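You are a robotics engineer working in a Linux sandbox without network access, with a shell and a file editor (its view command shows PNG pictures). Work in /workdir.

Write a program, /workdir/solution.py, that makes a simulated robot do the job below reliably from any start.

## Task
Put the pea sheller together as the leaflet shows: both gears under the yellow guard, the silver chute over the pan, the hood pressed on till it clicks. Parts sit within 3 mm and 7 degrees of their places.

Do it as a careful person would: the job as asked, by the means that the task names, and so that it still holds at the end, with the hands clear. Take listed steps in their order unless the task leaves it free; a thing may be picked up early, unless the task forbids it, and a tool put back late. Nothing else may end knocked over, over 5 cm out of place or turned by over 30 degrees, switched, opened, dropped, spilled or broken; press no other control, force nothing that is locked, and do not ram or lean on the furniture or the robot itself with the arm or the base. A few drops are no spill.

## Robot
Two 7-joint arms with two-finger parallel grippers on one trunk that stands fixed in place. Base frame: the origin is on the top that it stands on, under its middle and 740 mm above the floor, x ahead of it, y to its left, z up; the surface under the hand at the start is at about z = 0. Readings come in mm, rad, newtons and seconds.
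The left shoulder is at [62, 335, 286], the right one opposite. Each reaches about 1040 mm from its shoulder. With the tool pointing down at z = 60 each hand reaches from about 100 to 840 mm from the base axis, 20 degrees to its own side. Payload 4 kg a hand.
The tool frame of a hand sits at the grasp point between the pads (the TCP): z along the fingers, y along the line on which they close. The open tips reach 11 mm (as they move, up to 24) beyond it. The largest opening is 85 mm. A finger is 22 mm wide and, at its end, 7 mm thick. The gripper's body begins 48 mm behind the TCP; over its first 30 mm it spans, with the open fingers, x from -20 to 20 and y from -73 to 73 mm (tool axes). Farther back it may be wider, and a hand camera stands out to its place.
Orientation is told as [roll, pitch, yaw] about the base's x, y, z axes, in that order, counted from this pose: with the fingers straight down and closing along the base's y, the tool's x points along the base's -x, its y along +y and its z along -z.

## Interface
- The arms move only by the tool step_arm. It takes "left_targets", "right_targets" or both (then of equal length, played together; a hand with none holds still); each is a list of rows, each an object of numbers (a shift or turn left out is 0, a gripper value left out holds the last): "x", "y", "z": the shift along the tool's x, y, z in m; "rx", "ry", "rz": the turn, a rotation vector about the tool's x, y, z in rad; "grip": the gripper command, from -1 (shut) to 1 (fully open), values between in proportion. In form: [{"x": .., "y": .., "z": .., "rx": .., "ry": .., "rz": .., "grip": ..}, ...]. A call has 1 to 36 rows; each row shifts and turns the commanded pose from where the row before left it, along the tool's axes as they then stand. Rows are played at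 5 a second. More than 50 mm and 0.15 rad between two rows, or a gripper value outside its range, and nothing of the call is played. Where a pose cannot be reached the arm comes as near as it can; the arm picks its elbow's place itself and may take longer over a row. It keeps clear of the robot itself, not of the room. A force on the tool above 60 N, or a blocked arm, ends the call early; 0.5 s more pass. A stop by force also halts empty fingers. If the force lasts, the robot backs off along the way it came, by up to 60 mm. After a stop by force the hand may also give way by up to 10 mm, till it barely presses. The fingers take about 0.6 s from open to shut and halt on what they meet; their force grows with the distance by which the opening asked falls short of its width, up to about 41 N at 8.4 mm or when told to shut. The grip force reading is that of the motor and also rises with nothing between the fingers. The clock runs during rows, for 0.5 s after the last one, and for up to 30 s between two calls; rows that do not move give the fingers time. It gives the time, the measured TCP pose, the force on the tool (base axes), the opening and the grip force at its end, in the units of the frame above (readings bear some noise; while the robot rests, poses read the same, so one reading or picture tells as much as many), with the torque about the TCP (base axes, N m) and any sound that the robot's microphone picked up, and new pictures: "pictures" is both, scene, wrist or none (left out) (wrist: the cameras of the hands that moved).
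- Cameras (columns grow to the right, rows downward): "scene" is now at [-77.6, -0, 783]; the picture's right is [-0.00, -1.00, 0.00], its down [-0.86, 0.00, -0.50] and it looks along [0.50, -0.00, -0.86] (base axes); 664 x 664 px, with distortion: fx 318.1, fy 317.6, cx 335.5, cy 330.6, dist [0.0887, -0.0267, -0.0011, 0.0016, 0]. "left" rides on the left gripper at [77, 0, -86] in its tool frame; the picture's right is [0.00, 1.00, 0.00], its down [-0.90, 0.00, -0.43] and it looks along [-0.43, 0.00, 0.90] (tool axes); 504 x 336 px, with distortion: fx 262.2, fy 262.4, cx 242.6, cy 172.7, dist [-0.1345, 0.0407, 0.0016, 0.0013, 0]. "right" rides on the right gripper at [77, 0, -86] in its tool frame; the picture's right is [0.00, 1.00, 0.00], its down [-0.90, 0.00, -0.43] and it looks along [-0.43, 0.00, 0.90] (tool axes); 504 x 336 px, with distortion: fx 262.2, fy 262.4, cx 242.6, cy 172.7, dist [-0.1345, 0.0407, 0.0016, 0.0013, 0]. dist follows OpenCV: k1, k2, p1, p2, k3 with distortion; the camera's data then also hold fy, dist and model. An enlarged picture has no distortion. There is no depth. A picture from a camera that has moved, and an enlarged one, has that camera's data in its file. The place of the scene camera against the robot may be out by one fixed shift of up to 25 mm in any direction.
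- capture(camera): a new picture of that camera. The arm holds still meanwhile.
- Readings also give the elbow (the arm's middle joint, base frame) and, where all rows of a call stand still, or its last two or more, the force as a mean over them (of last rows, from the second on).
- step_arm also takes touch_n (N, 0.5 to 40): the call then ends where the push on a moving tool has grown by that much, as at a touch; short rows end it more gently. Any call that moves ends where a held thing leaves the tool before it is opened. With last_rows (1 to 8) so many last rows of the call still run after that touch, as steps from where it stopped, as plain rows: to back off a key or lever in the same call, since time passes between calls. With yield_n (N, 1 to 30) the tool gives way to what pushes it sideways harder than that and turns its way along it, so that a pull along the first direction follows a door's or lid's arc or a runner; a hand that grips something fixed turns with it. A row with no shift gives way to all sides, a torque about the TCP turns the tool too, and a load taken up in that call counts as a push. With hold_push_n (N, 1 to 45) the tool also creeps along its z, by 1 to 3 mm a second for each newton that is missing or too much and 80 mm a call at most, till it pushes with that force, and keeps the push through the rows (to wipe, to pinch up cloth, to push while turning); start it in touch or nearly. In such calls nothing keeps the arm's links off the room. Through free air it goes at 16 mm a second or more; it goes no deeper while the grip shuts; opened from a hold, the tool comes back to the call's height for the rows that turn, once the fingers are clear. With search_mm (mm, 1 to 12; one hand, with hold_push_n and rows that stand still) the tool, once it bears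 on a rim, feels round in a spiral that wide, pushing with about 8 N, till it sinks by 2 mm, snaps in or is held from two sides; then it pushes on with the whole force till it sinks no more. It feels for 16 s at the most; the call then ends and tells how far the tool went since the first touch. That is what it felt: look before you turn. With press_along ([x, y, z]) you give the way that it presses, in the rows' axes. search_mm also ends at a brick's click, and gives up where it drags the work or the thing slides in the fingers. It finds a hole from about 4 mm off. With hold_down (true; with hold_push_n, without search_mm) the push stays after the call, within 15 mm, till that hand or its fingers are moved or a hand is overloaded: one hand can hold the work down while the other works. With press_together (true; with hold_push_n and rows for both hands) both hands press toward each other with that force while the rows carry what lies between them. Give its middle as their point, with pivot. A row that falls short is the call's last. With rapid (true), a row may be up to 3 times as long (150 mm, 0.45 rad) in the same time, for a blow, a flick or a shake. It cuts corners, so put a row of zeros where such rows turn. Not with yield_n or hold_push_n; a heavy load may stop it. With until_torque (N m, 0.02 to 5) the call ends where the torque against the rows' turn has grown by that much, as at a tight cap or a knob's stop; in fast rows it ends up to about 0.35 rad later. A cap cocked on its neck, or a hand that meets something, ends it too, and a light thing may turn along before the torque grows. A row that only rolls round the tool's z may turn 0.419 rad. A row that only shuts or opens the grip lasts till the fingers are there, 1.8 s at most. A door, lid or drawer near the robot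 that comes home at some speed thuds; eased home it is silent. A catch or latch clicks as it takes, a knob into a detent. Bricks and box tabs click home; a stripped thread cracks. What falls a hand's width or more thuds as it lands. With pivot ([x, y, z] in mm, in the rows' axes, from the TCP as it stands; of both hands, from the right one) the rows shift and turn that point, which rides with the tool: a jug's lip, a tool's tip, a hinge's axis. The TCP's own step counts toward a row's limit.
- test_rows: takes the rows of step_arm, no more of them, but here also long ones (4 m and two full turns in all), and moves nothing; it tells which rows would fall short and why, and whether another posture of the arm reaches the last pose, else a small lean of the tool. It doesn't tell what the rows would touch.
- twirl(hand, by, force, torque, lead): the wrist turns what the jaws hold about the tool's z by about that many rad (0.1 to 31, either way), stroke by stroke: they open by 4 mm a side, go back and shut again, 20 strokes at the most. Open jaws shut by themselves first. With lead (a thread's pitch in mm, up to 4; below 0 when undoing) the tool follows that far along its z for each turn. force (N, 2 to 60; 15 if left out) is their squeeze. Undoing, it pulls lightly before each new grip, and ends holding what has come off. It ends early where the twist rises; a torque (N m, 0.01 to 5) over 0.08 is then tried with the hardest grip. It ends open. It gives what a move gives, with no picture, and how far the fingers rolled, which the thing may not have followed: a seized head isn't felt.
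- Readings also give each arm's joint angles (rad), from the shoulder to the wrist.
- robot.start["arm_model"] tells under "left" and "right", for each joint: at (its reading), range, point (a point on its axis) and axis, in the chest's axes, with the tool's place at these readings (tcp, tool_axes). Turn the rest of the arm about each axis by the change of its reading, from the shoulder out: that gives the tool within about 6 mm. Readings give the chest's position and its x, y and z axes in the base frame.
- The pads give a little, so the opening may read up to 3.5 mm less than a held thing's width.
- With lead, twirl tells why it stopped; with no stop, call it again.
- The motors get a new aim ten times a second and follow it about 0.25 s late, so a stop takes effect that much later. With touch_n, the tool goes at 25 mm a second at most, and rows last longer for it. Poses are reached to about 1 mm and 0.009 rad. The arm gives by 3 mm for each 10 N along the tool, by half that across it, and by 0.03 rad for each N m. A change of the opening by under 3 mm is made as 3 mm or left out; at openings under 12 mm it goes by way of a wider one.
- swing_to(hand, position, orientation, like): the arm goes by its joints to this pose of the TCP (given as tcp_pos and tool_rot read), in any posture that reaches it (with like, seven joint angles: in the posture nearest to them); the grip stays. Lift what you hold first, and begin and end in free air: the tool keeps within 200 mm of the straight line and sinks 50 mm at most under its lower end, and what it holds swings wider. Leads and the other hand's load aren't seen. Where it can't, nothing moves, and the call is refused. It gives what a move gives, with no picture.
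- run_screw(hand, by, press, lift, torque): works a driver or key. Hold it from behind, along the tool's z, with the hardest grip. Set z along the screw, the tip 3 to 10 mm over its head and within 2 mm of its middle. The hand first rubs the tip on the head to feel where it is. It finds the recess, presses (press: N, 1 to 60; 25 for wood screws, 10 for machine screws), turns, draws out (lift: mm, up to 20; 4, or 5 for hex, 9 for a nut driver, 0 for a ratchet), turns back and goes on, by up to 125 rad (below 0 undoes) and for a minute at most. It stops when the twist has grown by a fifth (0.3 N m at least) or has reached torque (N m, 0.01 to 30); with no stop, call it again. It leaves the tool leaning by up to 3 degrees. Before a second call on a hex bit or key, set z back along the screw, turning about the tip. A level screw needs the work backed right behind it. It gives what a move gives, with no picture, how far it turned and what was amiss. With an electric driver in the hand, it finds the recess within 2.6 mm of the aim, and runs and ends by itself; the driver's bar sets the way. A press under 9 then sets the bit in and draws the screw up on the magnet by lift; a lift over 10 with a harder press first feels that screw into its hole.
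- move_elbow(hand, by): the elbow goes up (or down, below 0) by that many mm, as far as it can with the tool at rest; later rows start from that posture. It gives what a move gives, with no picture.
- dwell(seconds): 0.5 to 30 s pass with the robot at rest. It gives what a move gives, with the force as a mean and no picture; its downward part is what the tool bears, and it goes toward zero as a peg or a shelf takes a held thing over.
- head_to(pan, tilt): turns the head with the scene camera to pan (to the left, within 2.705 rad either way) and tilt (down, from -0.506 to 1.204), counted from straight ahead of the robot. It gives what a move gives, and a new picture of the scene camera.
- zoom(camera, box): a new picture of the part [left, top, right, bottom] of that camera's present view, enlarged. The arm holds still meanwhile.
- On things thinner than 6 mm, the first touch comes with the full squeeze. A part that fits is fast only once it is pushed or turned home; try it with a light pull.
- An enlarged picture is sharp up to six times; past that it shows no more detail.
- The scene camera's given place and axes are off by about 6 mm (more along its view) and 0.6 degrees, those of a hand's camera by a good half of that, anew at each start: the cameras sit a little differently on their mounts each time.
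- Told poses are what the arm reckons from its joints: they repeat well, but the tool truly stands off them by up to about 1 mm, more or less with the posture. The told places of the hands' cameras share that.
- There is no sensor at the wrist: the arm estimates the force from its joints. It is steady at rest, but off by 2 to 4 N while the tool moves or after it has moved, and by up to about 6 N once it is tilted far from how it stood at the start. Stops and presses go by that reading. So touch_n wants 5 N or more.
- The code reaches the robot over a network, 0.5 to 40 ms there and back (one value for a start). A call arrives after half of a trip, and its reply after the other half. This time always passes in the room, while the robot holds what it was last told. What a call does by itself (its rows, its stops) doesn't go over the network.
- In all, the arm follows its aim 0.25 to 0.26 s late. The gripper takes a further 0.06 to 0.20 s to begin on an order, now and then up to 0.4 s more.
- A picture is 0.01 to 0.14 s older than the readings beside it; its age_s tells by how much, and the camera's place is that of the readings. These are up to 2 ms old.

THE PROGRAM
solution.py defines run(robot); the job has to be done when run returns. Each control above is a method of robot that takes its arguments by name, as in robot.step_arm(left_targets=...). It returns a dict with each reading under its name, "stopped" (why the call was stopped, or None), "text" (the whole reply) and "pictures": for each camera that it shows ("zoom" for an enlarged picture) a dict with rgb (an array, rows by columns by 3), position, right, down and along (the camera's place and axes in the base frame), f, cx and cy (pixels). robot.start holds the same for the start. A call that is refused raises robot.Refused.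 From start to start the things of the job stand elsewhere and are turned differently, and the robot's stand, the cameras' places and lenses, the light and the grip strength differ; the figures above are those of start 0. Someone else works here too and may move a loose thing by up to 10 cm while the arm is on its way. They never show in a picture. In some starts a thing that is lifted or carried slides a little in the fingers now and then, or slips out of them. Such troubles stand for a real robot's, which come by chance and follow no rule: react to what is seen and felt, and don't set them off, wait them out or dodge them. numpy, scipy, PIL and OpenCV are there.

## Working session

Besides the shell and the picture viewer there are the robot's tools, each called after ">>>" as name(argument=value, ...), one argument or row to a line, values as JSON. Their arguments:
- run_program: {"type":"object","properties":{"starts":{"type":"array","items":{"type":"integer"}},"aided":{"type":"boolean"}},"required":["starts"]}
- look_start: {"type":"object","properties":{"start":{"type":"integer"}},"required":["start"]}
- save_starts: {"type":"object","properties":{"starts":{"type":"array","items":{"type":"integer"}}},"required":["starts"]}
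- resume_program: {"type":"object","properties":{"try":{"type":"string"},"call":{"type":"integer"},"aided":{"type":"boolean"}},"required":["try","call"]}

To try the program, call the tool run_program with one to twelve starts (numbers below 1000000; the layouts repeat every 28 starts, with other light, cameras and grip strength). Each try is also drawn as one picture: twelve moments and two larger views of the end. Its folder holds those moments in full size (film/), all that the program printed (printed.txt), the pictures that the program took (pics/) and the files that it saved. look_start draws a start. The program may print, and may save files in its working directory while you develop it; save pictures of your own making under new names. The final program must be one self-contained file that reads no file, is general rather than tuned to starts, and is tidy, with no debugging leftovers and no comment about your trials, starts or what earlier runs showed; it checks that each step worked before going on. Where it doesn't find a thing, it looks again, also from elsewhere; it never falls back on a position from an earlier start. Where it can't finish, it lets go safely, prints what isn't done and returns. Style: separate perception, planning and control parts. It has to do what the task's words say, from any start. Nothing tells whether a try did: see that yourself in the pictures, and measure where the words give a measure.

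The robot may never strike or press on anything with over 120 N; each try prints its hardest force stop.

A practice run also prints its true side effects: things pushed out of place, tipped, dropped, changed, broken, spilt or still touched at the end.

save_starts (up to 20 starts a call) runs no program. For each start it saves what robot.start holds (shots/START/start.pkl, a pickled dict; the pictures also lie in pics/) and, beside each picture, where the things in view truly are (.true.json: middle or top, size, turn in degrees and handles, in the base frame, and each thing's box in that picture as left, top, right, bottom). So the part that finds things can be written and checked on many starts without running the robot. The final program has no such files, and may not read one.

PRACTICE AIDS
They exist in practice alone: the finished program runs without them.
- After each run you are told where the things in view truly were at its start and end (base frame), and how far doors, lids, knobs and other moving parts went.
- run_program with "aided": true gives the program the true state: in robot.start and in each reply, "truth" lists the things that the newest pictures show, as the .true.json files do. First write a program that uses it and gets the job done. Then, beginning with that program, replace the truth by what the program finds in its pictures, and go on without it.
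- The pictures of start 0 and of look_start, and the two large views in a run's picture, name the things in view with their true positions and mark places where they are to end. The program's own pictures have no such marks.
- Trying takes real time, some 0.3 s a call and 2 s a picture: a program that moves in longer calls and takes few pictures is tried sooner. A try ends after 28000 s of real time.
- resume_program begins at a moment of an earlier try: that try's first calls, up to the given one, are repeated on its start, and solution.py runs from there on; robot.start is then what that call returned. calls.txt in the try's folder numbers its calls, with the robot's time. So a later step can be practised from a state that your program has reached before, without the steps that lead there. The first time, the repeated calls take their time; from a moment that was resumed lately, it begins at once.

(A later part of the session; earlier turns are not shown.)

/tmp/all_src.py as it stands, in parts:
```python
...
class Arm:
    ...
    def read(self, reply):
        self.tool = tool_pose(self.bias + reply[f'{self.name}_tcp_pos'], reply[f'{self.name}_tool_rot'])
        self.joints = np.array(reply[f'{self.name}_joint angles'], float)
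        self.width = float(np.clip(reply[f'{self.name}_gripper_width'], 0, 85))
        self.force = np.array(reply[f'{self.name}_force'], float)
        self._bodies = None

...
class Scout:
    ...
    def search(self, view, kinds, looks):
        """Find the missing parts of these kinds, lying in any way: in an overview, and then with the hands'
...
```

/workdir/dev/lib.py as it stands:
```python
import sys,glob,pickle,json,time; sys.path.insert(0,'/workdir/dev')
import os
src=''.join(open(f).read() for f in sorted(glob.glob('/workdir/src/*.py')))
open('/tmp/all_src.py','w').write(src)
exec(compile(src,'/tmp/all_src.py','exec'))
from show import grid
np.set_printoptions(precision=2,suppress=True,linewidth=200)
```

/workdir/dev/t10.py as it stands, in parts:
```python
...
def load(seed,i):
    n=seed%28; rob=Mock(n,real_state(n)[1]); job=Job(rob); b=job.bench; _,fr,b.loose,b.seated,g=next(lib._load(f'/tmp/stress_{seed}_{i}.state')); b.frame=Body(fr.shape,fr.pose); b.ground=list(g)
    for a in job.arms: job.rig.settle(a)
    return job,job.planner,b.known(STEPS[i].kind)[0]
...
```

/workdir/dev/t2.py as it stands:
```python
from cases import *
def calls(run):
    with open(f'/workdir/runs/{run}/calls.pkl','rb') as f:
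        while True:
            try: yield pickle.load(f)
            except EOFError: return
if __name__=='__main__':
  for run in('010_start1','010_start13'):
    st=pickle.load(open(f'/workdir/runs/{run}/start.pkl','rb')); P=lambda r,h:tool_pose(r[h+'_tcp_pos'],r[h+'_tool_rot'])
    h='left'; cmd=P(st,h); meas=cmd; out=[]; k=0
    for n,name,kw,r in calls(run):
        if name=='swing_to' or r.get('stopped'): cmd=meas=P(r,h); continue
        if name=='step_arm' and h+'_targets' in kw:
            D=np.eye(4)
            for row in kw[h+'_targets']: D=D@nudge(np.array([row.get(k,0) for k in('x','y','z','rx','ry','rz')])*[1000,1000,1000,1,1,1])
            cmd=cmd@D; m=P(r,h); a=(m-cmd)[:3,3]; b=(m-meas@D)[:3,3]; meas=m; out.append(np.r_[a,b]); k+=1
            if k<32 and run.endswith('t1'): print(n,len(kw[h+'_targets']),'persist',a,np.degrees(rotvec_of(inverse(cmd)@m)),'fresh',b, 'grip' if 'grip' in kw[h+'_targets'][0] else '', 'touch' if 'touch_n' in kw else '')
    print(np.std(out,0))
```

View /workdir/runs/022_start211/film.png

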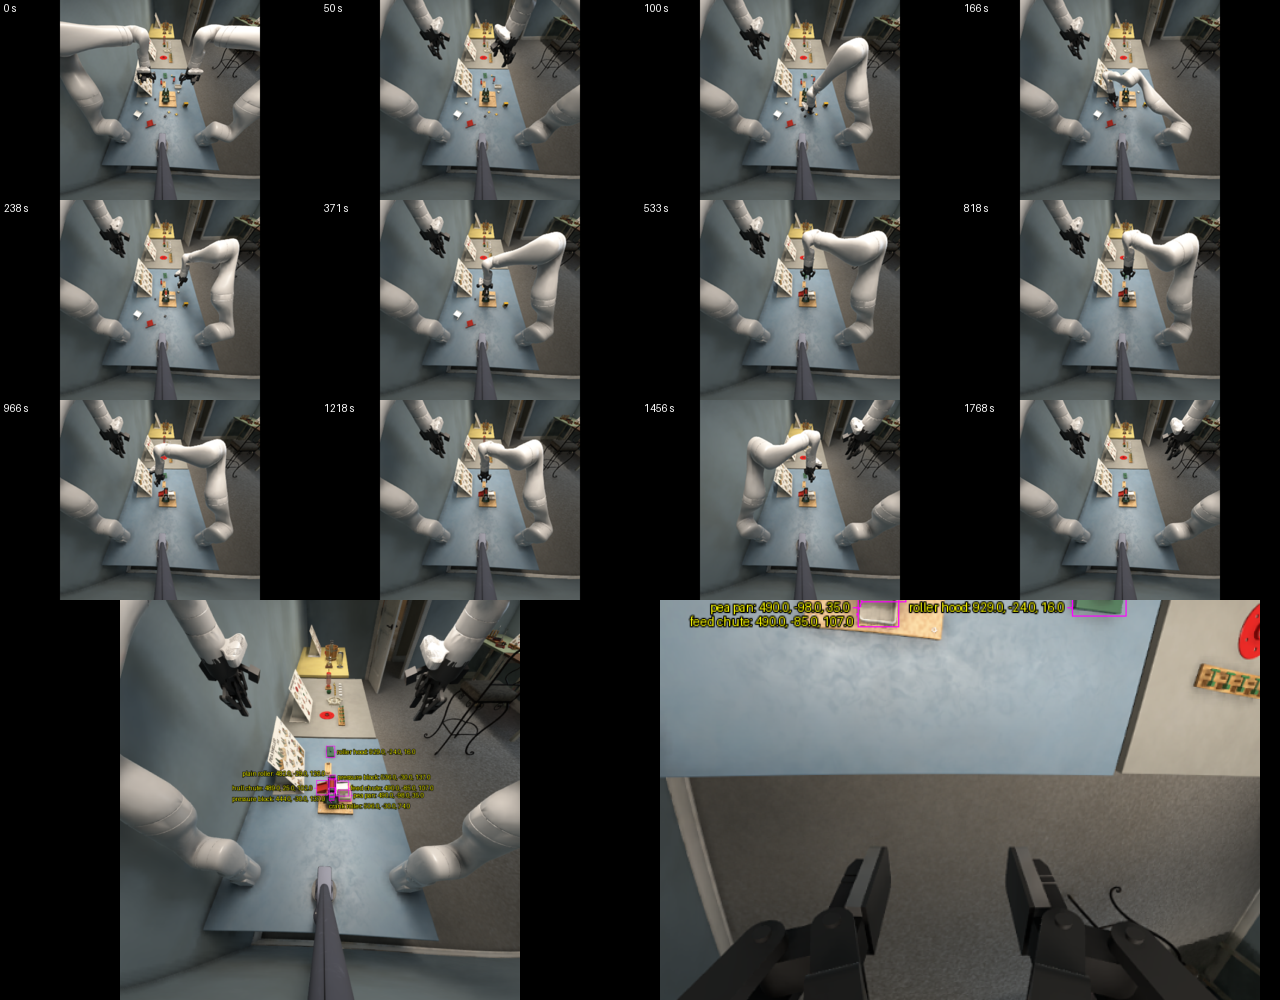

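```bash
cd /workdir; grep -n "==== 11" -A22 runs/022_start211/log.txt | cut -c1-220; python - <<'EOF'
import pickle,numpy as np
np.set_printoptions(precision=1,suppress=True,linewidth=200)
f=open('/workdir/runs/022_start211/calls.pkl','rb')
while True:
    try: n,name,kw,r=pickle.load(f)
    except EOFError: break
    if 302<=n<=309:
        rows=kw.get('right_targets') or kw.get('left_targets') or []
        print(n,name,len(rows),r.get('t'),r.get('right_tcp_pos'),r.get('right_tool_rot'),r.get('right_gripper_width'),r.get('right_grip_force'),r.get('stopped'),r.get('heard'))
        if n==308:
            for row in rows: print('    ',{k:round(v,3) for k,v in row.items()})
EOF
cat dev/slips.py
```

```text
284: 472.4 #297 fit ==== 11 gear guard
285- 482.7 #300    travel right True to [ 389.44 -246.37  163.84] off [ 0.1   0.32 -0.44] 0.2 w 64.9
286- 482.7 #301    locate_afresh gear guard 0.93 shown 1.00 at [ 391.83 -246.87   37.35]  moved 2.4 turned 0
287- 482.7 #302 pick right gear guard final=True pinch 0 lean 0 skew 0.0 open 64
288- 484.4 #303    travel right True to [ 391.83 -246.87  148.84] off [-0.68  0.41 -0.14] 0.4 w 64.9
289- 488.0 #304    feel True off [-0.08  0.41 -0.54] F [ 2.4 -0.6  0.5]
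290- 490.9 #306    travel right True to [ 391.65 -246.46   98.4 ] off [-0.3  0.1 -0.6] 0.1 w 42.0
291- 490.9 #306    pick width 42.0/41.7 q [-0.17  0.49 -0.56  2.13  0.44  0.63  2.54]
292- 493.4 #308    STOP stopped in row 9 (right hand): the held thing left the tool; the commanded pose is now the measured one [('right_force', [2.0, 0.4, -0.1])]
293- 493.4 #308    EXTRA {'heard': 'thud', 'stopped in row 9 (right hand)': 'the held thing left the tool; the commanded pose is now the measured one'}
294- 493.4 #308    travel right False to [418.24 -29.31 227.92] off [ -23.19 -184.15   17.48] 157.5 w 35.7
295- 493.4 #308 PRINT Setback: the gear guard slipped out of the fingers.
296- 493.4 #308 recover 
297- 493.4 #308 hunt 
298- 495.1 #310    EXTRA {'heard': 'thud'}
299- 495.1 #310    travel right True to [434.36 -35.32 287.45] off [-0.61  0.07 -0.25] 0.3 w 35.7
300- 498.3 #316    travel right True to [492.18 -32.08 295.43] off [-0.64 -0.08  0.27] 0.3 w 35.7
301- 501.6 #322    travel right True to [536.68  51.26 272.47] off [-0.03  0.08  0.13] 0.3 w 35.7
302- 504.8 #328    travel right True to [526.67 -31.56 292.09] off [-0.12 -0.29  0.11] 0.2 w 35.7
303- 504.8 #332 PRINT haul gear g 4 0.25 shown 0.60 at [-72. -60.  83.] 
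304- 504.8 #332 PRINT home pea  0.52/0.19 0.5 0.01
305- 504.8 #332 survey 
306- 537.6 #334    travel right True to [409.1  -89.37 521.91] off [-0.86  0.41 -0.41] 0.4 w 35.7
302 test_rows 10 None None None None None None None
303 step_arm 2 484.4 [391.9, -246.8, 148.7] [-0.004, 0.005, 0.094] 64.9 0.0 None None
304 step_arm 15 488.0 [392.5, -246.8, 73.3] [-0.004, 0.003, 0.094] 64.9 0.0 None None
305 step_arm 1 489.6 [392.4, -246.8, 73.4] [-0.002, -0.002, 0.089] 42.0 29.1 None None
306 step_arm 4 490.9 [392.1, -246.7, 97.8] [-0.002, -0.002, 0.087] 42.0 29.0 None None
307 test_rows 7 None None None None None None None
308 step_arm 33 493.4 [395.8, -213.8, 245.4] [-0.005, -0.004, -0.398] 35.7 0.0 stopped in row 9 (right hand): the held thing left the tool; the commanded pose is now the measured one thud
     {'x': -0.0, 'y': -0.0, 'z': -0.037, 'rx': 0.0, 'ry': 0.0, 'rz': 0.0}
     {'x': -0.0, 'y': -0.0, 'z': -0.037, 'rx': 0.0, 'ry': 0.0, 'rz': 0.0}
     {'x': -0.0, 'y': -0.0, 'z': -0.037, 'rx': 0.0, 'ry': 0.0, 'rz': 0.0}
     {'x': -0.0, 'y': -0.0, 'z': -0.037, 'rx': 0.0, 'ry': 0.0, 'rz': 0.0}
     {'x': 0.0, 'y': 0.0, 'z': 0.0, 'rx': 0.0, 'ry': -0.0, 'rz': 0.0}
     {'x': -0.002, 'y': 0.009, 'z': -0.0, 'rx': 0.0, 'ry': 0.0, 'rz': 0.129}
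     {'x': -0.001, 'y': 0.009, 'z': -0.0, 'rx': 0.0, 'ry': 0.0, 'rz': 0.129}
     {'x': 0.0, 'y': 0.009, 'z': -0.0, 'rx': 0.0, 'ry': 0.0, 'rz': 0.129}
     {'x': 0.002, 'y': 0.009, 'z': -0.0, 'rx': 0.0, 'ry': 0.0, 'rz': 0.129}
     {'x': 0.003, 'y': 0.008, 'z': -0.0, 'rx': 0.0, 'ry': 0.0, 'rz': 0.129}
     {'x': 0.004, 'y': 0.008, 'z': -0.0, 'rx': 0.0, 'ry': 0.0, 'rz': 0.129}
     {'x': 0.005, 'y': 0.007, 'z': -0.0, 'rx': 0.0, 'ry': 0.0, 'rz': 0.129}
     {'x': 0.006, 'y': 0.007, 'z': -0.0, 'rx': 0.0, 'ry': 0.0, 'rz': 0.129}
     {'x': 0.006, 'y': 0.006, 'z': -0.0, 'rx': 0.0, 'ry': 0.0, 'rz': 0.129}
     {'x': 0.007, 'y': 0.005, 'z': -0.0, 'rx': 0.0, 'ry': 0.0, 'rz': 0.129}
     {'x': 0.008, 'y': 0.004, 'z': -0.0, 'rx': 0.0, 'ry': 0.0, 'rz': 0.129}
     {'x': 0.008, 'y': 0.003, 'z': -0.0, 'rx': 0.0, 'ry': 0.0, 'rz': 0.129}
     {'x': 0.009, 'y': 0.002, 'z': -0.0, 'rx': 0.0, 'ry': 0.0, 'rz': 0.129}
     {'x': 0.009, 'y': 0.001, 'z': -0.0, 'rx': 0.0, 'ry': 0.0, 'rz': 0.129}
     {'x': 0.009, 'y': -0.0, 'z': -0.0, 'rx': 0.0, 'ry': 0.0, 'rz': 0.129}
     {'x': 0.009, 'y': -0.001, 'z': 0.0, 'rx': -0.0, 'ry': 0.0, 'rz': 0.129}
     {'x': 0.008, 'y': -0.002, 'z': 0.0, 'rx': -0.0, 'ry': 0.0, 'rz': 0.129}
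     {'x': 0.008, 'y': -0.004, 'z': 0.0, 'rx': -0.0, 'ry': 0.0, 'rz': 0.129}
     {'x': 0.007, 'y': -0.005, 'z': 0.0, 'rx': -0.0, 'ry': 0.0, 'rz': 0.129}
     {'x': 0.007, 'y': -0.005, 'z': 0.0, 'rx': -0.0, 'ry': 0.0, 'rz': 0.129}
     {'x': 0.006, 'y': -0.006, 'z': 0.0, 'rx': -0.0, 'ry': 0.0, 'rz': 0.129}
     {'x': 0.005, 'y': -0.007, 'z': 0.0, 'rx': -0.0, 'ry': 0.0, 'rz': 0.129}
     {'x': 0.004, 'y': -0.008, 'z': 0.0, 'rx': -0.0, 'ry': 0.0, 'rz': 0.129}
     {'x': 0.003, 'y': -0.008, 'z': 0.0, 'rx': -0.0, 'ry': 0.0, 'rz': 0.129}
     {'x': 0.002, 'y': -0.008, 'z': 0.0, 'rx': -0.0, 'ry': 0.0, 'rz': 0.129}
     {'x': 0.0, 'y': -0.0, 'z': 0.0, 'rx': 0.0, 'ry': -0.0, 'rz': -0.0}
     {'x': -0.0, 'y': 0.0, 'z': 0.018, 'rx': 0.0, 'ry': 0.0, 'rz': 0.0}
     {'x': 0.0, 'y': 0.0, 'z': 0.0, 'rx': 0.0, 'ry': -0.0, 'rz': 0.0}
309 test_rows 3 None None None None None None None
from t2 import calls
import sys,glob,os,re,numpy as np
for d in sorted(glob.glob('/workdir/runs/'+(sys.argv[1] if len(sys.argv)>1 else '0')+'*')):
    if not os.path.exists(d+'/calls.pkl') or not os.path.exists(d+'/log.txt'): continue
    run=os.path.basename(d); L=open(d+'/log.txt').read(); 
    S=[(int(m[1]),m[2]) for m in re.finditer(r'#(\d+)\s+PRINT Setback: the (.*) slipped',L)]
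    if not S: continue
    C=list(calls(run))
    for n,name in S:
        name='roller hood' if name=='hood' else name
        c=[c for c in C if c[0]<=n and c[1]=='step_arm'][-1]; h='left' if 'left_targets' in c[2] else 'right'
        before=[[t for t in x[3].get('truth',[]) if t['name']==name] for x in C if x[0]<n and x[1]=='zoom']; known=[t['centre'] for b in before for t in b]
        after=[t for x in C if n<x[0]<n+22 and x[1]=='zoom' for t in x[3].get('truth',[]) if t['name']==name and t['centre'] not in known]
        print(run,n,name,'hand',np.round(c[3][h+'_tcp_pos']),'->',(after[0]['centre'],after[0]['tilt']) if after else '?')
```

```bash
cd /workdir; cat src/20_kit.py
```

```text
# =============================================================================================
# The kit: drawings of the parts and of the hand, and the leaflet's steps
# =============================================================================================
# The frame's x runs from the gears to the crank and its y away from the pan; its origin is on
# the table between the cheeks. Each part is drawn as it sits in the frame.

SIDES = (-1, 1)
BOARD_TOP = 17.8
POST_TOP = 147.0
HALF_TURN = planar(0, 0, np.pi)


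def rim(x, y, z, wall, chamfer, paint=None):
    """Four walls round the floor x by y, chamfered inside at the top."""
    def section(at, side):
        return [(at, z[0]), (at + side * wall, z[0]), (at + side * wall, z[1]),
                (at + side * chamfer, z[1]), (at, z[1] - 1.2 * chamfer)]
    return ([Prism(1, section(at, side), y[0] - wall, y[1] + wall, paint=paint) for at, side in zip(x, SIDES)]
            + [Prism(0, section(at, side), x[0] - wall, x[1] + wall, paint=paint) for at, side in zip(y, SIDES)])


def draw_frame():
    prisms = [box((-114, 114), (-124.2, 73.8), (0, 17.3)),
              *rim((-29.3, 29.3), (-112.6, -23.9), (17.3, 24), 3.75, 1.1),
              box((-88.8, -52), (-27, 27), (63.7, 72), 'shade'),
              *rim((-84, -59.3), (-21.4, 21.4), (72, 80), 2.95, 1.25, 'shade')]
    post = [(11.1, 85.6), (21.9, 85.6), (21.9, 146.7), (13.5, 146.7), (11.1, 142.6)]
    pocket = [(29.1, 85.6), (37, 85.6), (37, 105.6), (31, 105.6), (29.1, 102.7)]
    stop = [(52, 79.4), (55.9, 79.4), (55.9, 101.5), (52.6, 101.5), (52, 100)]
    for s in SIDES:
        prisms.append(Prism(0, [(-46, 17.3), (46, 17.3), (37, 85.6), (-37, 85.6)], s * 40.1, s * 52, paint='shade'))
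        for t in SIDES:
            prisms += [Prism(0, flipped(post, t), s * 40.1, s * 52, paint='shade'),
                       Prism(0, flipped(pocket, t), s * 40.1, s * 52, paint='shade'),
                       Prism(1, flipped(stop, s), t * 21.9, t * 35.9, paint='shade')]
    return Shape(prisms, 2.5, 'wood')


def draw_block(paint, height, groove_above, groove_below):
    cheek = [(9.54, 0), (10.64, 1.26), (10.64, height - 1.26), (9.54, height)]
    cheek += [(5.98, height), (4.45, height - 1.63)] if groove_above else [(4.45, height)]
    cheek += [(4.45, 1.63), (5.98, 0)] if groove_below else [(4.45, 0)]
    flange = [(6.48, 1.93), (7.7, 0), (9.44, 0), (9.44, height), (7.7, height), (6.48, height - 1.93)]
    return Shape([box((-9.44, 9.44), (-4.45, 4.45), (4.46 * groove_below, height - 4.46 * groove_above))]
                 + [Prism(0, flipped(cheek, s), -9.44, 9.44) for s in SIDES]
                 + [Prism(1, flipped(flange, t), s * 9.54, s * 14.33) for s in SIDES for t in SIDES], 1, paint)


def draw_chute(paint, bar, floor, wall):
    return Shape([box((-51.4, 51.4), bar, (0, 17.6)), Prism(0, floor, -25.1, 25.1)]
                 + [Prism(0, wall, s * 25.1, s * 28) for s in SIDES], 2, paint)


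def draw_roller(crank):
    prisms = [rod(12.9, -34, 34), rod(11.9, -76, -66.9, paint='silver'),
              rod(4, -66.9, 66.5 if crank else 59, paint='silver')]
    if crank:
        prisms += [box((66.5, 72.3), (-6, 6), (-59.2, 6.7), 'green'), rod(8.5, 73.6, 107.5, (0, -53.4), paint='shade')]
    return Shape(prisms, 2, 'red')


def draw_pan():
    def octagon(x, y, cut):
        half = [(-x, y - cut), (cut - x, y), (x - cut, y), (x, y - cut)]
        return np.vstack([half, flipped(half, -1, -1)])
    outer, inner = octagon(28.5, 43.6, 3), octagon(26.85, 41.95, 2)
    walls = [Prism(2, [outer[k - 1], outer[k], inner[k], inner[k - 1]], 1, 33.9) for k in range(8)]
    return Shape([Prism(2, inner, 0, 1.6), *walls], 2, 'white', filleted=True)


def draw_guard():
    return Shape([box((-11.85, 11.85), (-20.85, 20.85), (72, 74.7)), box((-11.85, -9.15), (-20.85, 20.85), (0, 72))]
                 + [box((-9.15, 11.85), (s * 18.15, s * 20.85), (0, 72)) for s in SIDES],
                 1.5, 'yellow', shade=box((-10, 11), (-19, 19), (-1, 73)))


def draw_hood():
    skirt = [(23.55, 0), (26.1, 0), (26.1, 11), (22.2, 11), (22.2, 3)]
    tab = [(36, 1), (38.2, 1), (39.56, 4), (39.56, 11), (36, 11)]
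    handle = [(-4.4, 15.45), (4.4, 15.45), (4.4, 29.3), (2.7, 31), (-2.7, 31), (-4.4, 29.3)]
    return Shape([box((-59, 59), (-26.2, 26.2), (11, 15.45)), Prism(0, handle, -20.25, 20.25)]
                 + [Prism(0, flipped(skirt, s), -57.2, 57.2) for s in SIDES]
                 + [Prism(1, flipped(tab, s), t * 15.2, t * 21.5) for s in SIDES for t in SIDES], 2, 'green')


def draw_rest():
    return Shape([box((-60, 60), (-24, 24), (0, 8))]
                 + [box((s * 42, s * 50), (-12, 12), (8, 27)) for s in SIDES], 2.5, 'wood')


def draw_leaflet():
    return Shape([Prism(0, [(-96.5, 0), (54.5, 261.5), (56, 260.5), (-95, 0)], -210, 210),
                  box((-210, 210), (-95, 96.5), (0, 1.5)),
                  Prism(0, [(96.5, 1.5), (-20, 1.5), (-20, 128), (22, 201)], -70, 70)], 8, 'white')


@dataclass(eq=False)
class Pinch:
    """A way to hold a part between the pads. In each list the best choice comes first."""
    point: tuple            # the middle between the pads
    axis: np.ndarray        # the line on which they close
    width: float
    depths: tuple           # how far the tips may reach below the point
    slides: tuple = (0,)    # how far the pads may stand off it, either way
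    skews: tuple = (0,)     # turns against the part, either way, that the closing jaws undo
    cost: float = 0.0
    radial: bool = False    # whether the tips point at the axis however the hand leans


@dataclass(eq=False)
class Kind:
    name: str
    shape: Shape
    count: int = 1
    pinches: tuple = ()
    twins: tuple = (np.eye(4),)     # turns that leave it looking the same
    downs: tuple = ()               # the directions in its own axes that can point down, the usual one first
    squeeze: float = 9.0            # how much narrower than the part the jaws are set

    def __post_init__(self):
        self.downs = self.downs or self._stable_downs()

    def _stable_downs(self):
        hull, middle = ConvexHull(self.shape.verts), self.shape.skin.mean(0)
        downs = [-Z]
        for *normal, offset in hull.equations:
            normal = np.array(normal)
            if any(normal @ twin[:3, :3] @ down > .99 for down in downs for twin in self.twins):
                continue
            flat = rotation_between(normal, Z)[:2]
            foot = ConvexHull(self.shape.verts[np.abs(self.shape.verts @ normal + offset) < .2] @ flat.T)
            if np.max(foot.equations @ np.r_[flat @ middle, 1]) < -2:
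                downs.append(normal)
        return tuple(downs)

    def resting(self, down, x, y, yaw, floor=0.0):
        """Its pose when it lies that side down with its middle over x, y."""
        rotation = turn(Z * yaw) @ rotation_between(down, -Z)
        middle = rotation @ self.shape.middle
        return pose((x - middle[0], y - middle[1], floor + np.max(self.shape.verts @ down)), rotation)

    def rests(self):
        """Each different way for it to lie with its middle over the origin: that side down, at that pose."""
        rests = [(down, self.resting(down, 0, 0, 0) @ twin) for twin in self.twins for down in self.downs]
        return [(down, at) for k, (down, at) in enumerate(rests)
                if all(at[2, :3] @ other[2, :3] < .99 for _, other in rests[:k])]

    def tipping(self, rest, way):
        """The point about which it tips that way from a resting pose, and up to what angle it would fall back."""
        verts, middle = apply(rest, self.shape.verts), apply(rest, self.shape.skin.mean(0))
        foot = verts[verts[:, 2] < .2]
        sides = ConvexHull((foot - middle)[:, :2]).equations
        return foot[np.argmax(foot @ way)], np.arctan2(1, middle[2] * np.max(sides[:, :2] @ way[:2] / -sides[:, 2]))

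    def readiness(self, down):
        """1 for a side down from which it can go into the frame as it lies, and less the more it has to be turned."""
        if self is CRANK:
            return 1.0
        rightable = any(abs(pinch.axis @ down) + abs(pinch.axis[2]) < .2 for pinch in self.pinches)
        return max(-twin[2, :3] @ down for twin in self.twins) - .5 * (bool(self.pinches) and not rightable)

    def lies_ready(self, at):
        return self.readiness(self.down_of(at)[0]) > .99

    def lies_flat(self, at):
        down, twin = self.down_of(at)
        return -twin[2, :3] @ down > .997 and apply(at, self.shape.verts)[:, 2].min() < 2.5

    def down_of(self, at):
        """The nearest of its resting directions to a pose, and the twin of the pose that lies so."""
        return max(((down, at @ twin) for down in self.downs for twin in self.twins),
                   key=lambda pair: -pair[1][2, :3] @ pair[0])


@dataclass(eq=False)
class Thing(Body):
    kind: Kind = None
    astray: bool = False    # whether it rests on something else than the bare table


def block_kind(name, paint, height, groove_above, groove_below, depth):
    middle = (0, 0, height / 2)
    twins = [np.eye(4), HALF_TURN]
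    if groove_above and groove_below:
        twins += [twin @ pose((0, 0, height), turn(X * np.pi)) for twin in twins]
    pinches = (Pinch(middle, X, 18.9, (depth, 7, 6.5 - height / 2), (0, 5, 11)),
               Pinch(middle, Y, 28.7, (7, 6.5 - height / 2), (0, 3.5, 8), cost=1.5),
               Pinch(middle, Z, height, (7, 0), (0, 8, 14), cost=3))
    return Kind(name, draw_block(paint, height, groove_above, groove_below), 2, pinches, tuple(twins))


SKEWS = (0, .2, .4)
END_TO_END = Pinch((0, 0, 0), X, 68, (-5.5,), cost=2.5, radial=True)
QUARTER_ROLLS = tuple(pose(rotation=turn(X * k * np.pi / 2)) for k in range(4))

FRAME = Kind('frame', draw_frame(), downs=(-Z,))
LEAFLET = Kind('leaflet', draw_leaflet(), downs=(-Z,))
REST = Kind('roller rest', draw_rest(), twins=(np.eye(4), HALF_TURN), downs=(-Z,))
PAN = Kind('pea pan', draw_pan(), 1,
           (Pinch((0, 0, 22), X, 57, (8, 1), (0, 15, 30)), Pinch((0, 0, 17), Z, 33.9, (-14,), (0, 25), cost=2),
            *(Pinch((0, 42.8 * s, 22), Y, 1.7, (4,), cost=3) for s in SIDES),
            *(Pinch((27.7 * s, 0, 22), X, 1.7, (4,), cost=3) for s in SIDES)),
           (np.eye(4), HALF_TURN), squeeze=5)
BRONZE = block_kind('bronze bearing', 'bronze', 14, True, False, 3.8)
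NYLON = block_kind('nylon bearing', 'white', 27, True, True, -1.5)
PRESSURE = block_kind('pressure block', 'black', 19.9, False, True, .5)
CRANK = Kind('crank roller', draw_roller(True), 1,
             (*(Pinch((0, 0, 0), axis, 26, (8, 3), (0, 20), SKEWS[:2]) for axis in (Z, Y)), END_TO_END),
             downs=(unit(-Y - .082 * Z), unit(Y - .082 * Z)))
PLAIN = Kind('plain roller', draw_roller(False), 1,
             (Pinch((-8, 0, 0), Y, 26, (8, 3), (0, 16), SKEWS), END_TO_END), QUARTER_ROLLS, downs=(-Z,))
HULL = Kind('hull chute',
            draw_chute('red', (-31.45, -25.6), [(-31.45, 20.4), (-31.45, 17.6), (31.5, 0), (31.5, 3.2)],
                       [(-25.4, 0), (-25.4, 35.5), (31.5, 14.4), (31.5, 0)]),
            1, (Pinch((0, 0, 14), X, 56, (7, -5), (0, 12)),
                *(Pinch((43 * s, -28.5, 9), Y, 5.9, (5,), cost=3) for s in SIDES)))
FEED = Kind('feed chute',
            draw_chute('silver', (25.25, 31.2), [(31.2, 20.7), (31.2, 17.6), (-31.5, 28.8), (-31.5, 31.7)],
                       [(25.2, 0), (25.2, 35.7), (-31.5, 45.6), (-31.5, 30.8), (-16.7, 0)]),
            1, (Pinch((0, 0, 23), X, 56, (7, -3), (0, 12)),
                *(Pinch((43 * s, 28.2, 9), Y, 5.9, (5,), cost=3) for s in SIDES)))
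GUARD = Kind('gear guard', draw_guard(), 1,
             (Pinch((0, 0, 58), Y, 41.7, (7,), (0, 8)), Pinch((0, 0, 64), X, 23.7, (9,), (0, 10), cost=2)), squeeze=6)
HOOD = Kind('hood', draw_hood(), 1,
            (Pinch((0, 0, 23), Y, 10.1, (4.8,), (0, 10), SKEWS), Pinch((0, 0, 23), X, 44, (4.8,), cost=1.5),
             Pinch((0, 0, 8), Y, 52.4, (5,), (0, 35), cost=2.5),
             *(Pinch((35 * s, 22 * t, 7.7), Z, 15.45, (9,), cost=2.5) for s in SIDES for t in SIDES)),
            (np.eye(4), HALF_TURN), squeeze=12)
PARTS = (HOOD, CRANK, HULL, PLAIN, GUARD, BRONZE, PAN, FEED, NYLON, PRESSURE)


@dataclass(eq=False)
class Step:
    """One part to set into the frame, straight down."""
    kind: Kind
    seat: tuple             # where its origin ends, in the frame's axes
    mouth: float            # the height of its origin when it is just clear of all that it passes
    drop: float = 0.0       # how far above its seat it is let go, where the fingers can't follow it down
    lean: float = .3        # how far from upright the hand may be that sets it
    turns: tuple = ()       # the ways round that it may sit, if they aren't its twins

    def __post_init__(self):
        self.turns = self.turns or self.kind.twins


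STEPS = (
    Step(PAN, (0, -68.3, BOARD_TOP), 26, lean=1.),
    *(Step(BRONZE, (46 * s, 0, 86), POST_TOP) for s in SIDES),
    Step(CRANK, (0, 0, 99.5), POST_TOP + 4, turns=QUARTER_ROLLS[1::2] + QUARTER_ROLLS[:1]),
    *(Step(NYLON, (46 * s, 0, 100), POST_TOP) for s in SIDES),
    Step(PLAIN, (0, 0, 126.5), POST_TOP + 4),
    *(Step(PRESSURE, (46 * s, 0, 127), POST_TOP, drop=5) for s in SIDES),
    Step(HULL, (0, 54, 86), POST_TOP),
    Step(FEED, (0, -53.8, 86), POST_TOP),
    Step(GUARD, (-71.7, 0, 72), 140),
    Step(HOOD, (0, 0, 139.5), POST_TOP, lean=.6),
)


def tip_reach(width):
    """How far the fingertips reach past the TCP at an opening."""
    return min(24.0, np.sqrt(57.15 ** 2 - (width / 2 - 4.9) ** 2) - 32.04) if width > 10 else 24.0


@functools.cache
def draw_hand(width):
    """The gripper with its camera, in the tool's axes, at an opening in whole mm."""
    tip, half = tip_reach(width), width / 2
    knuckle = 61 + width / 7
    prisms = [box((-20, 20), (-24, 24), (-60, -48)), box((-30, 30), (-42, 42), (-85, -60)),
              rod(46, -185, -85, axis=2), box((-57, -37), (-16, 16), (-122, -85)),
              box((40, 100), (-15, 15), (-120, -82)), box((35, 82), (-45, 45), (-178, -130))]
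    finger = [(half, tip), (half + 6.5, tip), (half + 13, tip - 8), (half + 14, tip - 37), (half, tip - 37)]
    links = [(half + 3, tip - 37), (half + 24, tip - 37), (half + 30, tip - 45), (knuckle, -62), (knuckle, -76),
             (20, -76), (8, -55)]
    for s in SIDES:
        corners = flipped(links, s)
        prisms += [Prism(0, flipped(finger, s), -11, 11), Prism(0, corners[ConvexHull(corners).vertices], -20, 20)]
    return Shape(prisms, 5)


HEAD_POST = Shape([rod(52, 0, 45, axis=2), box((-38, 38), (-30, 30), (45, 92)), box((-95, 78), (-26, 26), (90, 114)),
                   Prism(1, [(-20, 112), (18, 112), (-108, 690), (-142, 690)], -18, 18)], 12)
```

```bash
cd /workdir/dev; cat > slips2.py <<'EOF'
from t2 import calls
import sys,glob,os,re,numpy as np
for d in sorted(glob.glob('/workdir/runs/0*')):
    if not os.path.exists(d+'/calls.pkl') or not os.path.exists(d+'/log.txt'): continue
    run=os.path.basename(d); L=open(d+'/log.txt').read()
    prov={int(m[1]) for m in re.finditer(r'#(\d+)\s+PRINT PROVOKED',L)}
    if run[:3] in ('018',): continue
    S=[(int(m[1]),m[2]) for m in re.finditer(r'#(\d+)\s+PRINT Setback: the (.*) slipped',L)]
    S=[s for s in S if not any(0<=s[0]-p<=2 for p in prov)]
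    if not S: continue
    C=list(calls(run))
    for n,name in S:
        c=[c for c in C if c[0]<=n and c[1]=='step_arm'][-1]; h='left' if 'left_targets' in c[2] else 'right'
        P=[m for m in re.finditer(r'([\d.]+) #(\d+)\s+pick width',L) if int(m[2])<=n]
        F=[m for m in re.finditer(r'#(\d+)\s+(?:locate_afresh|locate_near) '+name+r' (\S+) shown \S+ at \[([^\]]*)\]',L) if int(m[1])>n and float(m[2])>.5]
        at=np.array(c[3][h+'_tcp_pos']); to=np.array(F[0][3].split(),float) if F else None
        row=re.search(r'row (\d+)',c[3].get('stopped') or '')
        print(run,n,name[:7].ljust(7),'hand',at.round().astype(int),'row',row and row[1],'of',len(c[2][h+'_targets']),'dt %.1f'%(c[3]['t']-float(P[-1][1])) if P else '','->',to.round().astype(int) if F else None,'d %.0f'%np.linalg.norm((to-at)[:2]) if F else '')
EOF
python slips2.py 2>&1 | cut -c1-150
```

```text
010_start13 125 bronze  hand [ 48 -98 163] row 4 of 18 dt 1.3 -> [ 49 -98   7] d 1
010_start13 180 nylon b hand [312  18 211] row 11 of 16 dt 2.6 -> [ 285 -198   14] d 218
011_start13 208 hull ch hand [445 156  53] row 4 of 4 dt 20.7 -> [441 158  18] d 5
011_start21 315 hood    hand [946  77 217] row 6 of 19 dt 2.7 -> [991  64  17] d 48
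014_start12 52 pea pan hand [ 577 -276  207] row 6 of 15 dt 1.7 -> [ 588 -291   17] d 19
014_start20 112 crank r hand [  78 -115   54] row 4 of 4 dt 30.6 -> None 
014_start22 84 bronze  hand [309  49  52] row 4 of 4 dt 26.0 -> [309  48   7] d 2
014_start22 137 crank r hand [ 739 -153  165] row 4 of 14 dt 1.3 -> [ 748 -133   11] d 22
014_start22 303 gear gu hand [296 -39 249] row 21 of 32 dt 4.4 -> [ 266 -135   12] d 101
015_start26 117 crank r hand [748 -36 136] row 7 of 15 dt 2.2 -> [802 -59  11] d 59
015_start26 336 hood    hand [ 661 -172  196] row 4 of 36 dt 1.4 -> [ 665 -167   16] d 6
015_start27 252 feed ch hand [335 119 208] row 14 of 32 dt 3.4 -> None 
015_start60 69 bronze  hand [ 326 -147  200] row 5 of 20 dt 1.4 -> [ 330 -134    9] d 14
015_start62 50 pea pan hand [ 497 -290   59] row 4 of 4  -> [ 498 -292   17] d 2
015_start62 281 gear gu hand [296 -68 245] row 12 of 23 dt 3.0 -> [141  29  37] d 183
015_start68 68 bronze  hand [489 -92 199] row 9 of 13 dt 2.3 -> [406 167   7] d 273
015_start68 228 pressur hand [534 145  58] row 4 of 4 dt 28.7 -> [533 145  10] d 1
015_start71 52 pea pan hand [ 687 -196  187] row 4 of 15 dt 1.4 -> [ 690 -195   17] d 3
015_start71 86 bronze  hand [436 -33 199] row 9 of 12 dt 2.5 -> [392 -41  25] d 45
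015_start71 156 bronze  hand [317 -40  53] row 4 of 4 dt 20.5 -> [314 -37   7] d 4
015_start71 295 plain r hand [672 100 200] row 6 of 32 dt 1.5 -> [689 106  13] d 17
015_start73 69 bronze  hand [462 116 199] row 6 of 18 dt 1.7 -> [ 349 -336    7] d 466
015_start78 71 bronze  hand [310  49 197] row 5 of 16 dt 1.4 -> [295 246   7] d 197
016_start28 88 bronze  hand [ 220 -317  200] row 6 of 18 dt 1.7 -> [ 268 -363    7] d 67
016_start28 268 feed ch hand [309 132 208] row 5 of 33 dt 1.5 -> [319 148  23] d 19
016_start30 70 bronze  hand [393 -29 198] row 11 of 13 dt 2.7 -> [236 149   7] d 237
016_start30 260 feed ch hand [150 -26 199] row 4 of 36 dt 1.4 -> [131 -33  23] d 20
016_start31 87 bronze  hand [537 -30 199] row 11 of 13 dt 2.5 -> [495  -5  32] d 49
016_start42 107 crank r hand [ 805 -215  202] row 6 of 17 dt 1.9 -> [ 792 -222   11] d 15
016_start42 322 hood    hand [860  29 198] row 4 of 20 dt 1.6 -> [861  25  16] d 5
016_start42 339 hood    hand [574 -11 215] row 15 of 20 dt 3.6 -> [628  11  26] d 58
016_start53 87 bronze  hand [358  91 199] row 6 of 18 dt 1.4 -> [ 365 -145   27] d 236
017_start43 236 pressur hand [ 209 -324  205] row 5 of 17 dt 1.5 -> [ 209 -325   10] d 1
017_start45 68 bronze  hand [461 123  54] row 4 of 4 dt 43.3 -> [ 348 -336    7] d 473
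017_start45 152 crank r hand [526 137 182] row 4 of 12 dt 1.4 -> [540 183  11] d 48
017_start47 51 pea pan hand [ 638 -235   60] row 4 of 4  -> [ 638 -235   17] d 1
017_start47 123 bronze  hand [ 402 -105  199] row 9 of 15 dt 2.2 -> None 
019_start110 179 plain r hand [764 106 136] row 4 of 13 dt 1.5 -> [781 116  13] d 20
019_start90 302 gear gu hand [247 -82 245] row 9 of 23 dt 2.2 -> [ 173 -298   12] d 229
019_start99 293 gear gu hand [ 402 -153  246] row 16 of 32 dt 3.7 -> [ 777 -340   13] d 419
020_start113 53 pea pan hand [308 150  59] row 4 of 4  -> [307 150  17] d 1
020_start115 53 pea pan hand [ 674 -165   59] row 4 of 4  -> [ 675 -163   17] d 2
020_start115 91 bronze  hand [275   7 198] row 5 of 12 dt 1.4 -> [280   6   7] d 4
020_start115 277 crank r hand [500  38  99] row 3 of 4 dt 78.6 -> None 
020_start115 323 crank r hand [503  35 101] row 3 of 4 dt 147.9 -> None 
020_start115 369 crank r hand [502  34 102] row 3 of 4 dt 221.2 -> None 
020_start115 417 crank r hand [501  35 183] row 4 of 20 dt 1.4 -> None 
020_start116 157 nylon b hand [355 -24 211] row 31 of 36 dt 6.8 -> [ 229 -197   14] d 215
020_start117 70 bronze  hand [310   7  52] row 4 of 4 dt 22.3 -> [311   8   7] d 1
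020_start118 73 bronze  hand [ 476 -204  200] row 5 of 12 dt 1.3 -> [ 410 -278    7] d 99
020_start121 134 bronze  hand [286 -84  51] row 4 of 4 dt 25.4 -> [285 -84   7] d 1
020_start121 339 hood    hand [885 -46  66] row 4 of 4 dt 37.6 -> [894 -43  16] d 9
020_start121 357 hood    hand [862 -69 148] row 4 of 13 dt 1.5 -> [888 -42  16] d 38
020_start99 179 bronze  hand [315 -42 162] row 4 of 16 dt 1.1 -> [318 -35   7] d 7
021_start113 53 pea pan hand [308 150  59] row 4 of 4  -> [308 149  17] d 1
021_start116 401 hood    hand [851  68 215] row 5 of 17 dt 1.5 -> [853  63  16] d 6
021_start118 73 bronze  hand [ 475 -204  172] row 4 of 12 dt 1.1 -> [ 493 -197    7] d 19
021_start118 192 nylon b hand [ 206 -194  211] row 6 of 20 dt 1.9 -> [ 120 -155    9] d 94
021_start118 250 plain r hand [463  60  61] row 4 of 4 dt 46.6 -> [460  62  13] d 4
021_start124 211 plain r hand [ 692 -104   54] row 4 of 4 dt 25.5 -> [ 695 -100   13] d 5
021_start124 440 feed ch hand [ 761 -309  147] row 5 of 36 dt 1.5 -> [ 832 -328   28] d 74
021_start124 458 feed ch hand [ 768 -299  216] row 8 of 36 dt 2.4 -> [ 698 -285   23] d 72
021_start124 585 hood    hand [712 128 204] row 4 of 36 dt 1.5 -> [717 130  16] d 6
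021_start126 112 crank r hand [ 633 -116  202] row 11 of 17 dt 3.2 -> [ 625 -119   11] d 8
022_start202 129 crank r hand [ 733 -115  203] row 6 of 14 dt 1.7 -> [720 -97  14] d 22
022_start202 335 hood    hand [ 752 -309  214] row 5 of 17 dt 1.6 -> [ 754 -313   16] d 5
022_start202 351 hood    hand [ 755 -313   68] row 4 of 4 dt 22.8 -> [ 755 -316   16] d 3
022_start202 369 hood    hand [ 754 -315  189] row 4 of 17 dt 1.3 -> [ 758 -319   16] d 6
022_start203 238 hull ch hand [383  98 199] row 10 of 20 dt 2.7 -> [396 140  18] d 44
022_start203 291 gear gu hand [414   5 245] row 14 of 23 dt 3.1 -> [429 291  12] d 287
022_start206 315 hood    hand [ 660 -178  215] row 6 of 20 dt 1.6 -> [ 703 -178   14] d 43
022_start207 55 pea pan hand [678 106 169] row 4 of 20 dt 1.3 -> [674  99  17] d 8
022_start211 308 gear gu hand [ 396 -214  245] row 9 of 33 dt 2.5 -> [437  19  30] d 236
```

```bash
cd /workdir; awk 'NR>305' runs/022_start211/log.txt | grep -E "discover  *missing|discover missing|locate_afresh|Setback|Stopped" | cut -c1-190 | head -60
```

```text
 539.3 #339    discover missing {}
 539.3 #339    discover missing {'gear guard': 1}
 592.1 #370    discover missing {}
 592.1 #370    discover missing {'gear guard': 1}
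 592.1 #370    discover missing {'gear guard': 1}
 592.1 #370    discover missing {} gear guard [412.  19.  55.] ;
 617.6 #374    locate_afresh gear guard 0.74 shown 0.50 at [437.39  18.68  29.65]  moved 16.7 turned 91
 634.9 #380    locate_afresh gear guard 0.64 shown 0.44 at [425.77  11.65  55.15]  moved 29.2 turned 90
 634.9 #381 PRINT Setback: there is no way to take the gear guard.
 649.9 #388    discover missing {}
 649.9 #388    discover missing {'gear guard': 1}
 698.7 #419    discover missing {}
 698.7 #419    discover missing {'gear guard': 1}
 698.7 #419    discover missing {'gear guard': 1}
 698.7 #419    discover missing {} gear guard [414.  19.  55.] ;
 720.5 #422    locate_afresh gear guard 0.24 shown 0.82 at [378.78  25.86  55.15]  moved 35.4 turned 21
 738.4 #446 PRINT Setback: the gear guard is not where it was seen.
 774.4 #453    discover missing {}
 774.4 #453    discover missing {'gear guard': 1}
 825.0 #484    discover missing {}
 825.0 #484    discover missing {'gear guard': 1}
 825.0 #484    discover missing {'gear guard': 1}
 825.0 #484    discover missing {} gear guard [442.  23.  30.] ;
 857.1 #487    locate_afresh gear guard 0.49 shown 0.32 at [430.99  15.72  55.15]  moved 50.3 turned 90
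 857.1 #487 PRINT Setback: the gear guard is not where it was seen.
 869.6 #494    discover missing {}
 869.6 #494    discover missing {'gear guard': 1}
 922.9 #525    discover missing {}
 922.9 #525    discover missing {'gear guard': 1}
 922.9 #525    discover missing {'gear guard': 1}
 922.9 #525    discover missing {} gear guard [459.  22.  30.] ;
 949.3 #528    locate_afresh gear guard 0.41 shown 0.60 at [463.67   9.81  29.65]  moved 13.3 turned 0
 968.7 #552 PRINT Setback: the gear guard is not where it was seen.
1005.6 #559    discover missing {}
1005.6 #559    discover missing {'gear guard': 1}
1060.0 #590    discover missing {}
1060.0 #590    discover missing {'gear guard': 1}
1060.0 #590    discover missing {'gear guard': 1}
1060.0 #590    discover missing {} gear guard [468.  22.  55.] ;
1084.6 #593    locate_afresh gear guard 0.59 shown 0.26 at [486.05  -3.59  29.65]  moved 62.4 turned 179
1084.6 #594 PRINT Setback: there is no way to take the gear guard.
1097.3 #601    discover missing {}
1097.3 #601    discover missing {'gear guard': 1}
1150.4 #632    discover missing {}
1150.4 #632    discover missing {'gear guard': 1}
1150.4 #632    discover missing {'gear guard': 1}
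1150.4 #632    discover missing {} gear guard [468.  22.  55.] ;
1176.5 #635    locate_afresh gear guard 0.55 shown 0.26 at [485.85  -3.42  29.65]  moved 62.2 turned 178
1193.7 #660 PRINT Setback: there is no way to take the gear guard.
1224.1 #667    discover missing {}
1224.1 #667    discover missing {'gear guard': 1}
1276.8 #698    discover missing {}
1276.8 #698    discover missing {'gear guard': 1}
1276.8 #698    discover missing {'gear guard': 1}
1276.8 #698    discover missing {} gear guard [468.  22.  55.] ;
1297.2 #701    locate_afresh gear guard 0.39 shown 0.60 at [468.23  24.03  55.15]  moved 1.8 turned 1
1297.2 #701 PRINT Setback: the gear guard is not where it was seen.
1307.2 #708    discover missing {}
1307.2 #708    discover missing {'gear guard': 1}
1360.3 #739    discover missing {}
```

```bash
cd /workdir/dev; python cases.py size=390 '022_start211:name=="locate_afresh" and n>340 and n<800' && echo ok
```

```text
ok
```

View /workdir/view/a.png

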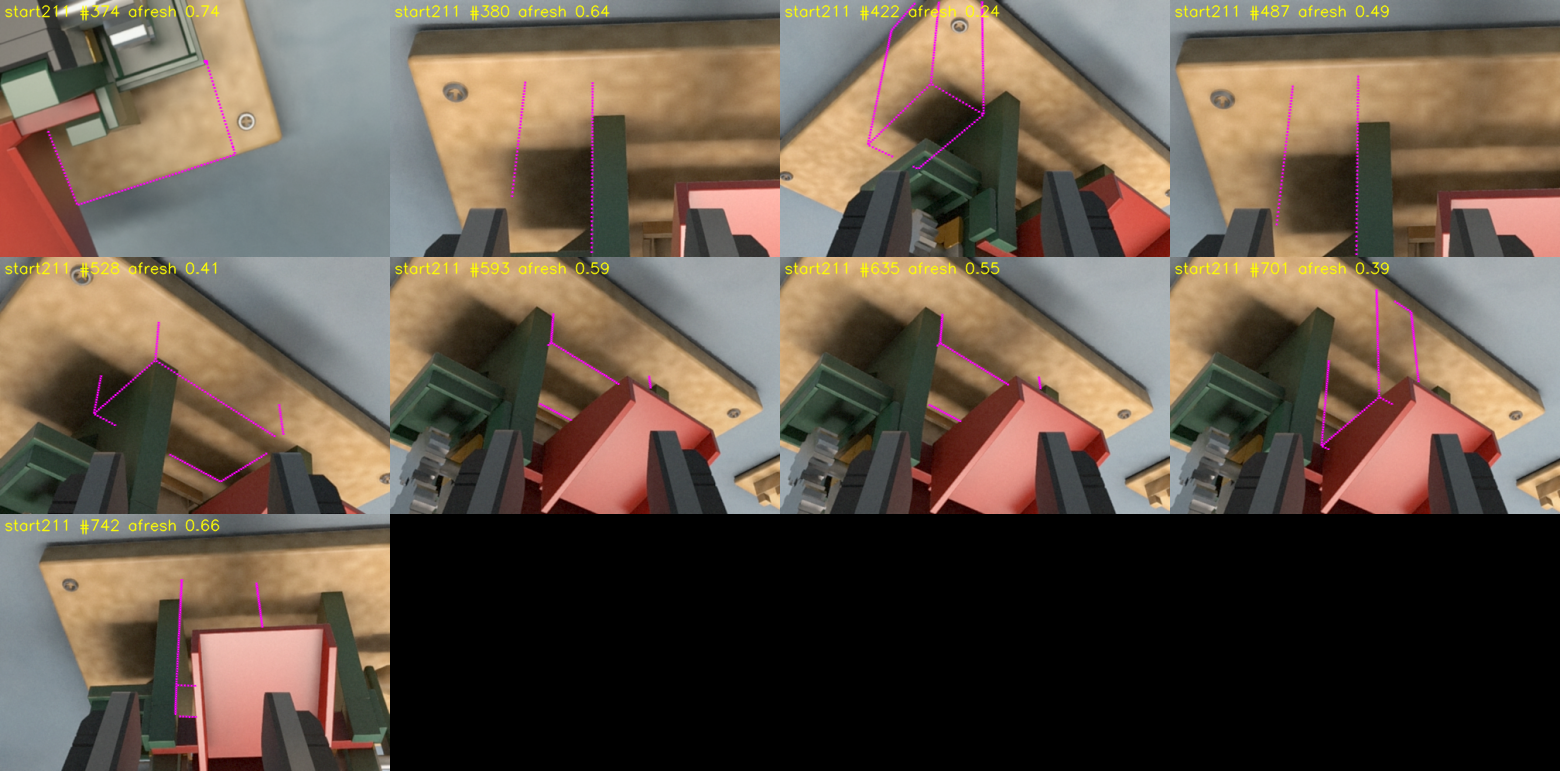

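```bash
cd /workdir; grep -n "floor\|on_board" src/*.py dev/mock.py dev/debug.py dev/odd.py | grep -v "^src/20_kit.py.*draw_chute\|Prism(0, floor" | cut -c1-170
```

```text
src/20_kit.py:16:    """Four walls round the floor x by y, chamfered inside at the top."""
src/20_kit.py:138:    def resting(self, down, x, y, yaw, floor=0.0):
src/20_kit.py:142:        return pose((x - middle[0], y - middle[1], floor + np.max(self.shape.verts @ down)), rotation)
src/30_perception.py:343:def locate_lying(view, kind, point, reach, downs, floor):
src/30_perception.py:350:            middle = view.points_at(view.pixels(point), apply(kind.resting(down, 0, 0, 0, floor), kind.shape.middle))
src/30_perception.py:351:            guesses += [kind.resting(down, *middle[:2], yaw, floor)
src/30_perception.py:357:def blobs(view, kind, floor, allowed, most):
src/30_perception.py:358:    """Points over a floor where the view shows unexplained corners in a kind's colour, the likeliest first."""
src/30_perception.py:360:    height = apply(kind.resting(kind.downs[0], 0, 0, 0, floor), shape.middle)
src/30_perception.py:365:    points = view.points_at(np.c_[columns, rows] * 4 + 1.5, Z * (floor + 3))
src/30_perception.py:383:def discover(view, wanted, allowed, floor=0.0, anyhow=False, claims=()):
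src/30_perception.py:390:        for point in blobs(view, kind, floor, functools.partial(allowed, kind), wanted[kind] + 5):
src/30_perception.py:395:                claims.append((kind, locate_lying(view, kind, point, 7 + .45 * kind.shape.radius, downs, floor)))
src/30_perception.py:485:def locate_afresh(view, kind, at, floor):
src/30_perception.py:489:        other = locate_lying(view, kind, apply(at, kind.shape.centre), 24, kind.downs, floor)
src/40_planning.py:185:    def on_board(self, points):
src/40_planning.py:271:    floor = np.max(kind.shape.verts @ down)
src/40_planning.py:278:        depths = list(dict.fromkeys(min(depth, floor - point @ down - 3.2) for depth in pinch.depths))
src/60_job.py:174:    def look_for(self, view, kinds, floor=0.0, **options):
src/60_job.py:178:            return (fooled < 2) & self.in_reach(points) & (self.bench.on_board(points) == (floor > 0))
src/60_job.py:179:        for thing in discover(view, {kind: self.bench.missing(kind) for kind in kinds}, allowed, floor, **options):
src/60_job.py:199:            for floor in (0, BOARD_TOP):
src/60_job.py:200:                self.look_for(view, kinds, floor, anyhow=True)
src/60_job.py:234:            seen = locate_afresh(view, kind, thing.pose, BOARD_TOP * self.bench.on_board(thing.centre))
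src/60_job.py:391:        things = [thing for thing in known if self.bench.on_board(thing.centre)] or known
dev/odd.py:15:                if b.within_table(c[None])[0]>-25 and all(o.clearance(pts)>3 and me.clearance(apply(o.pose,feelers(o.shape,300)))>3 for o in b.bodies(t)+fix
```

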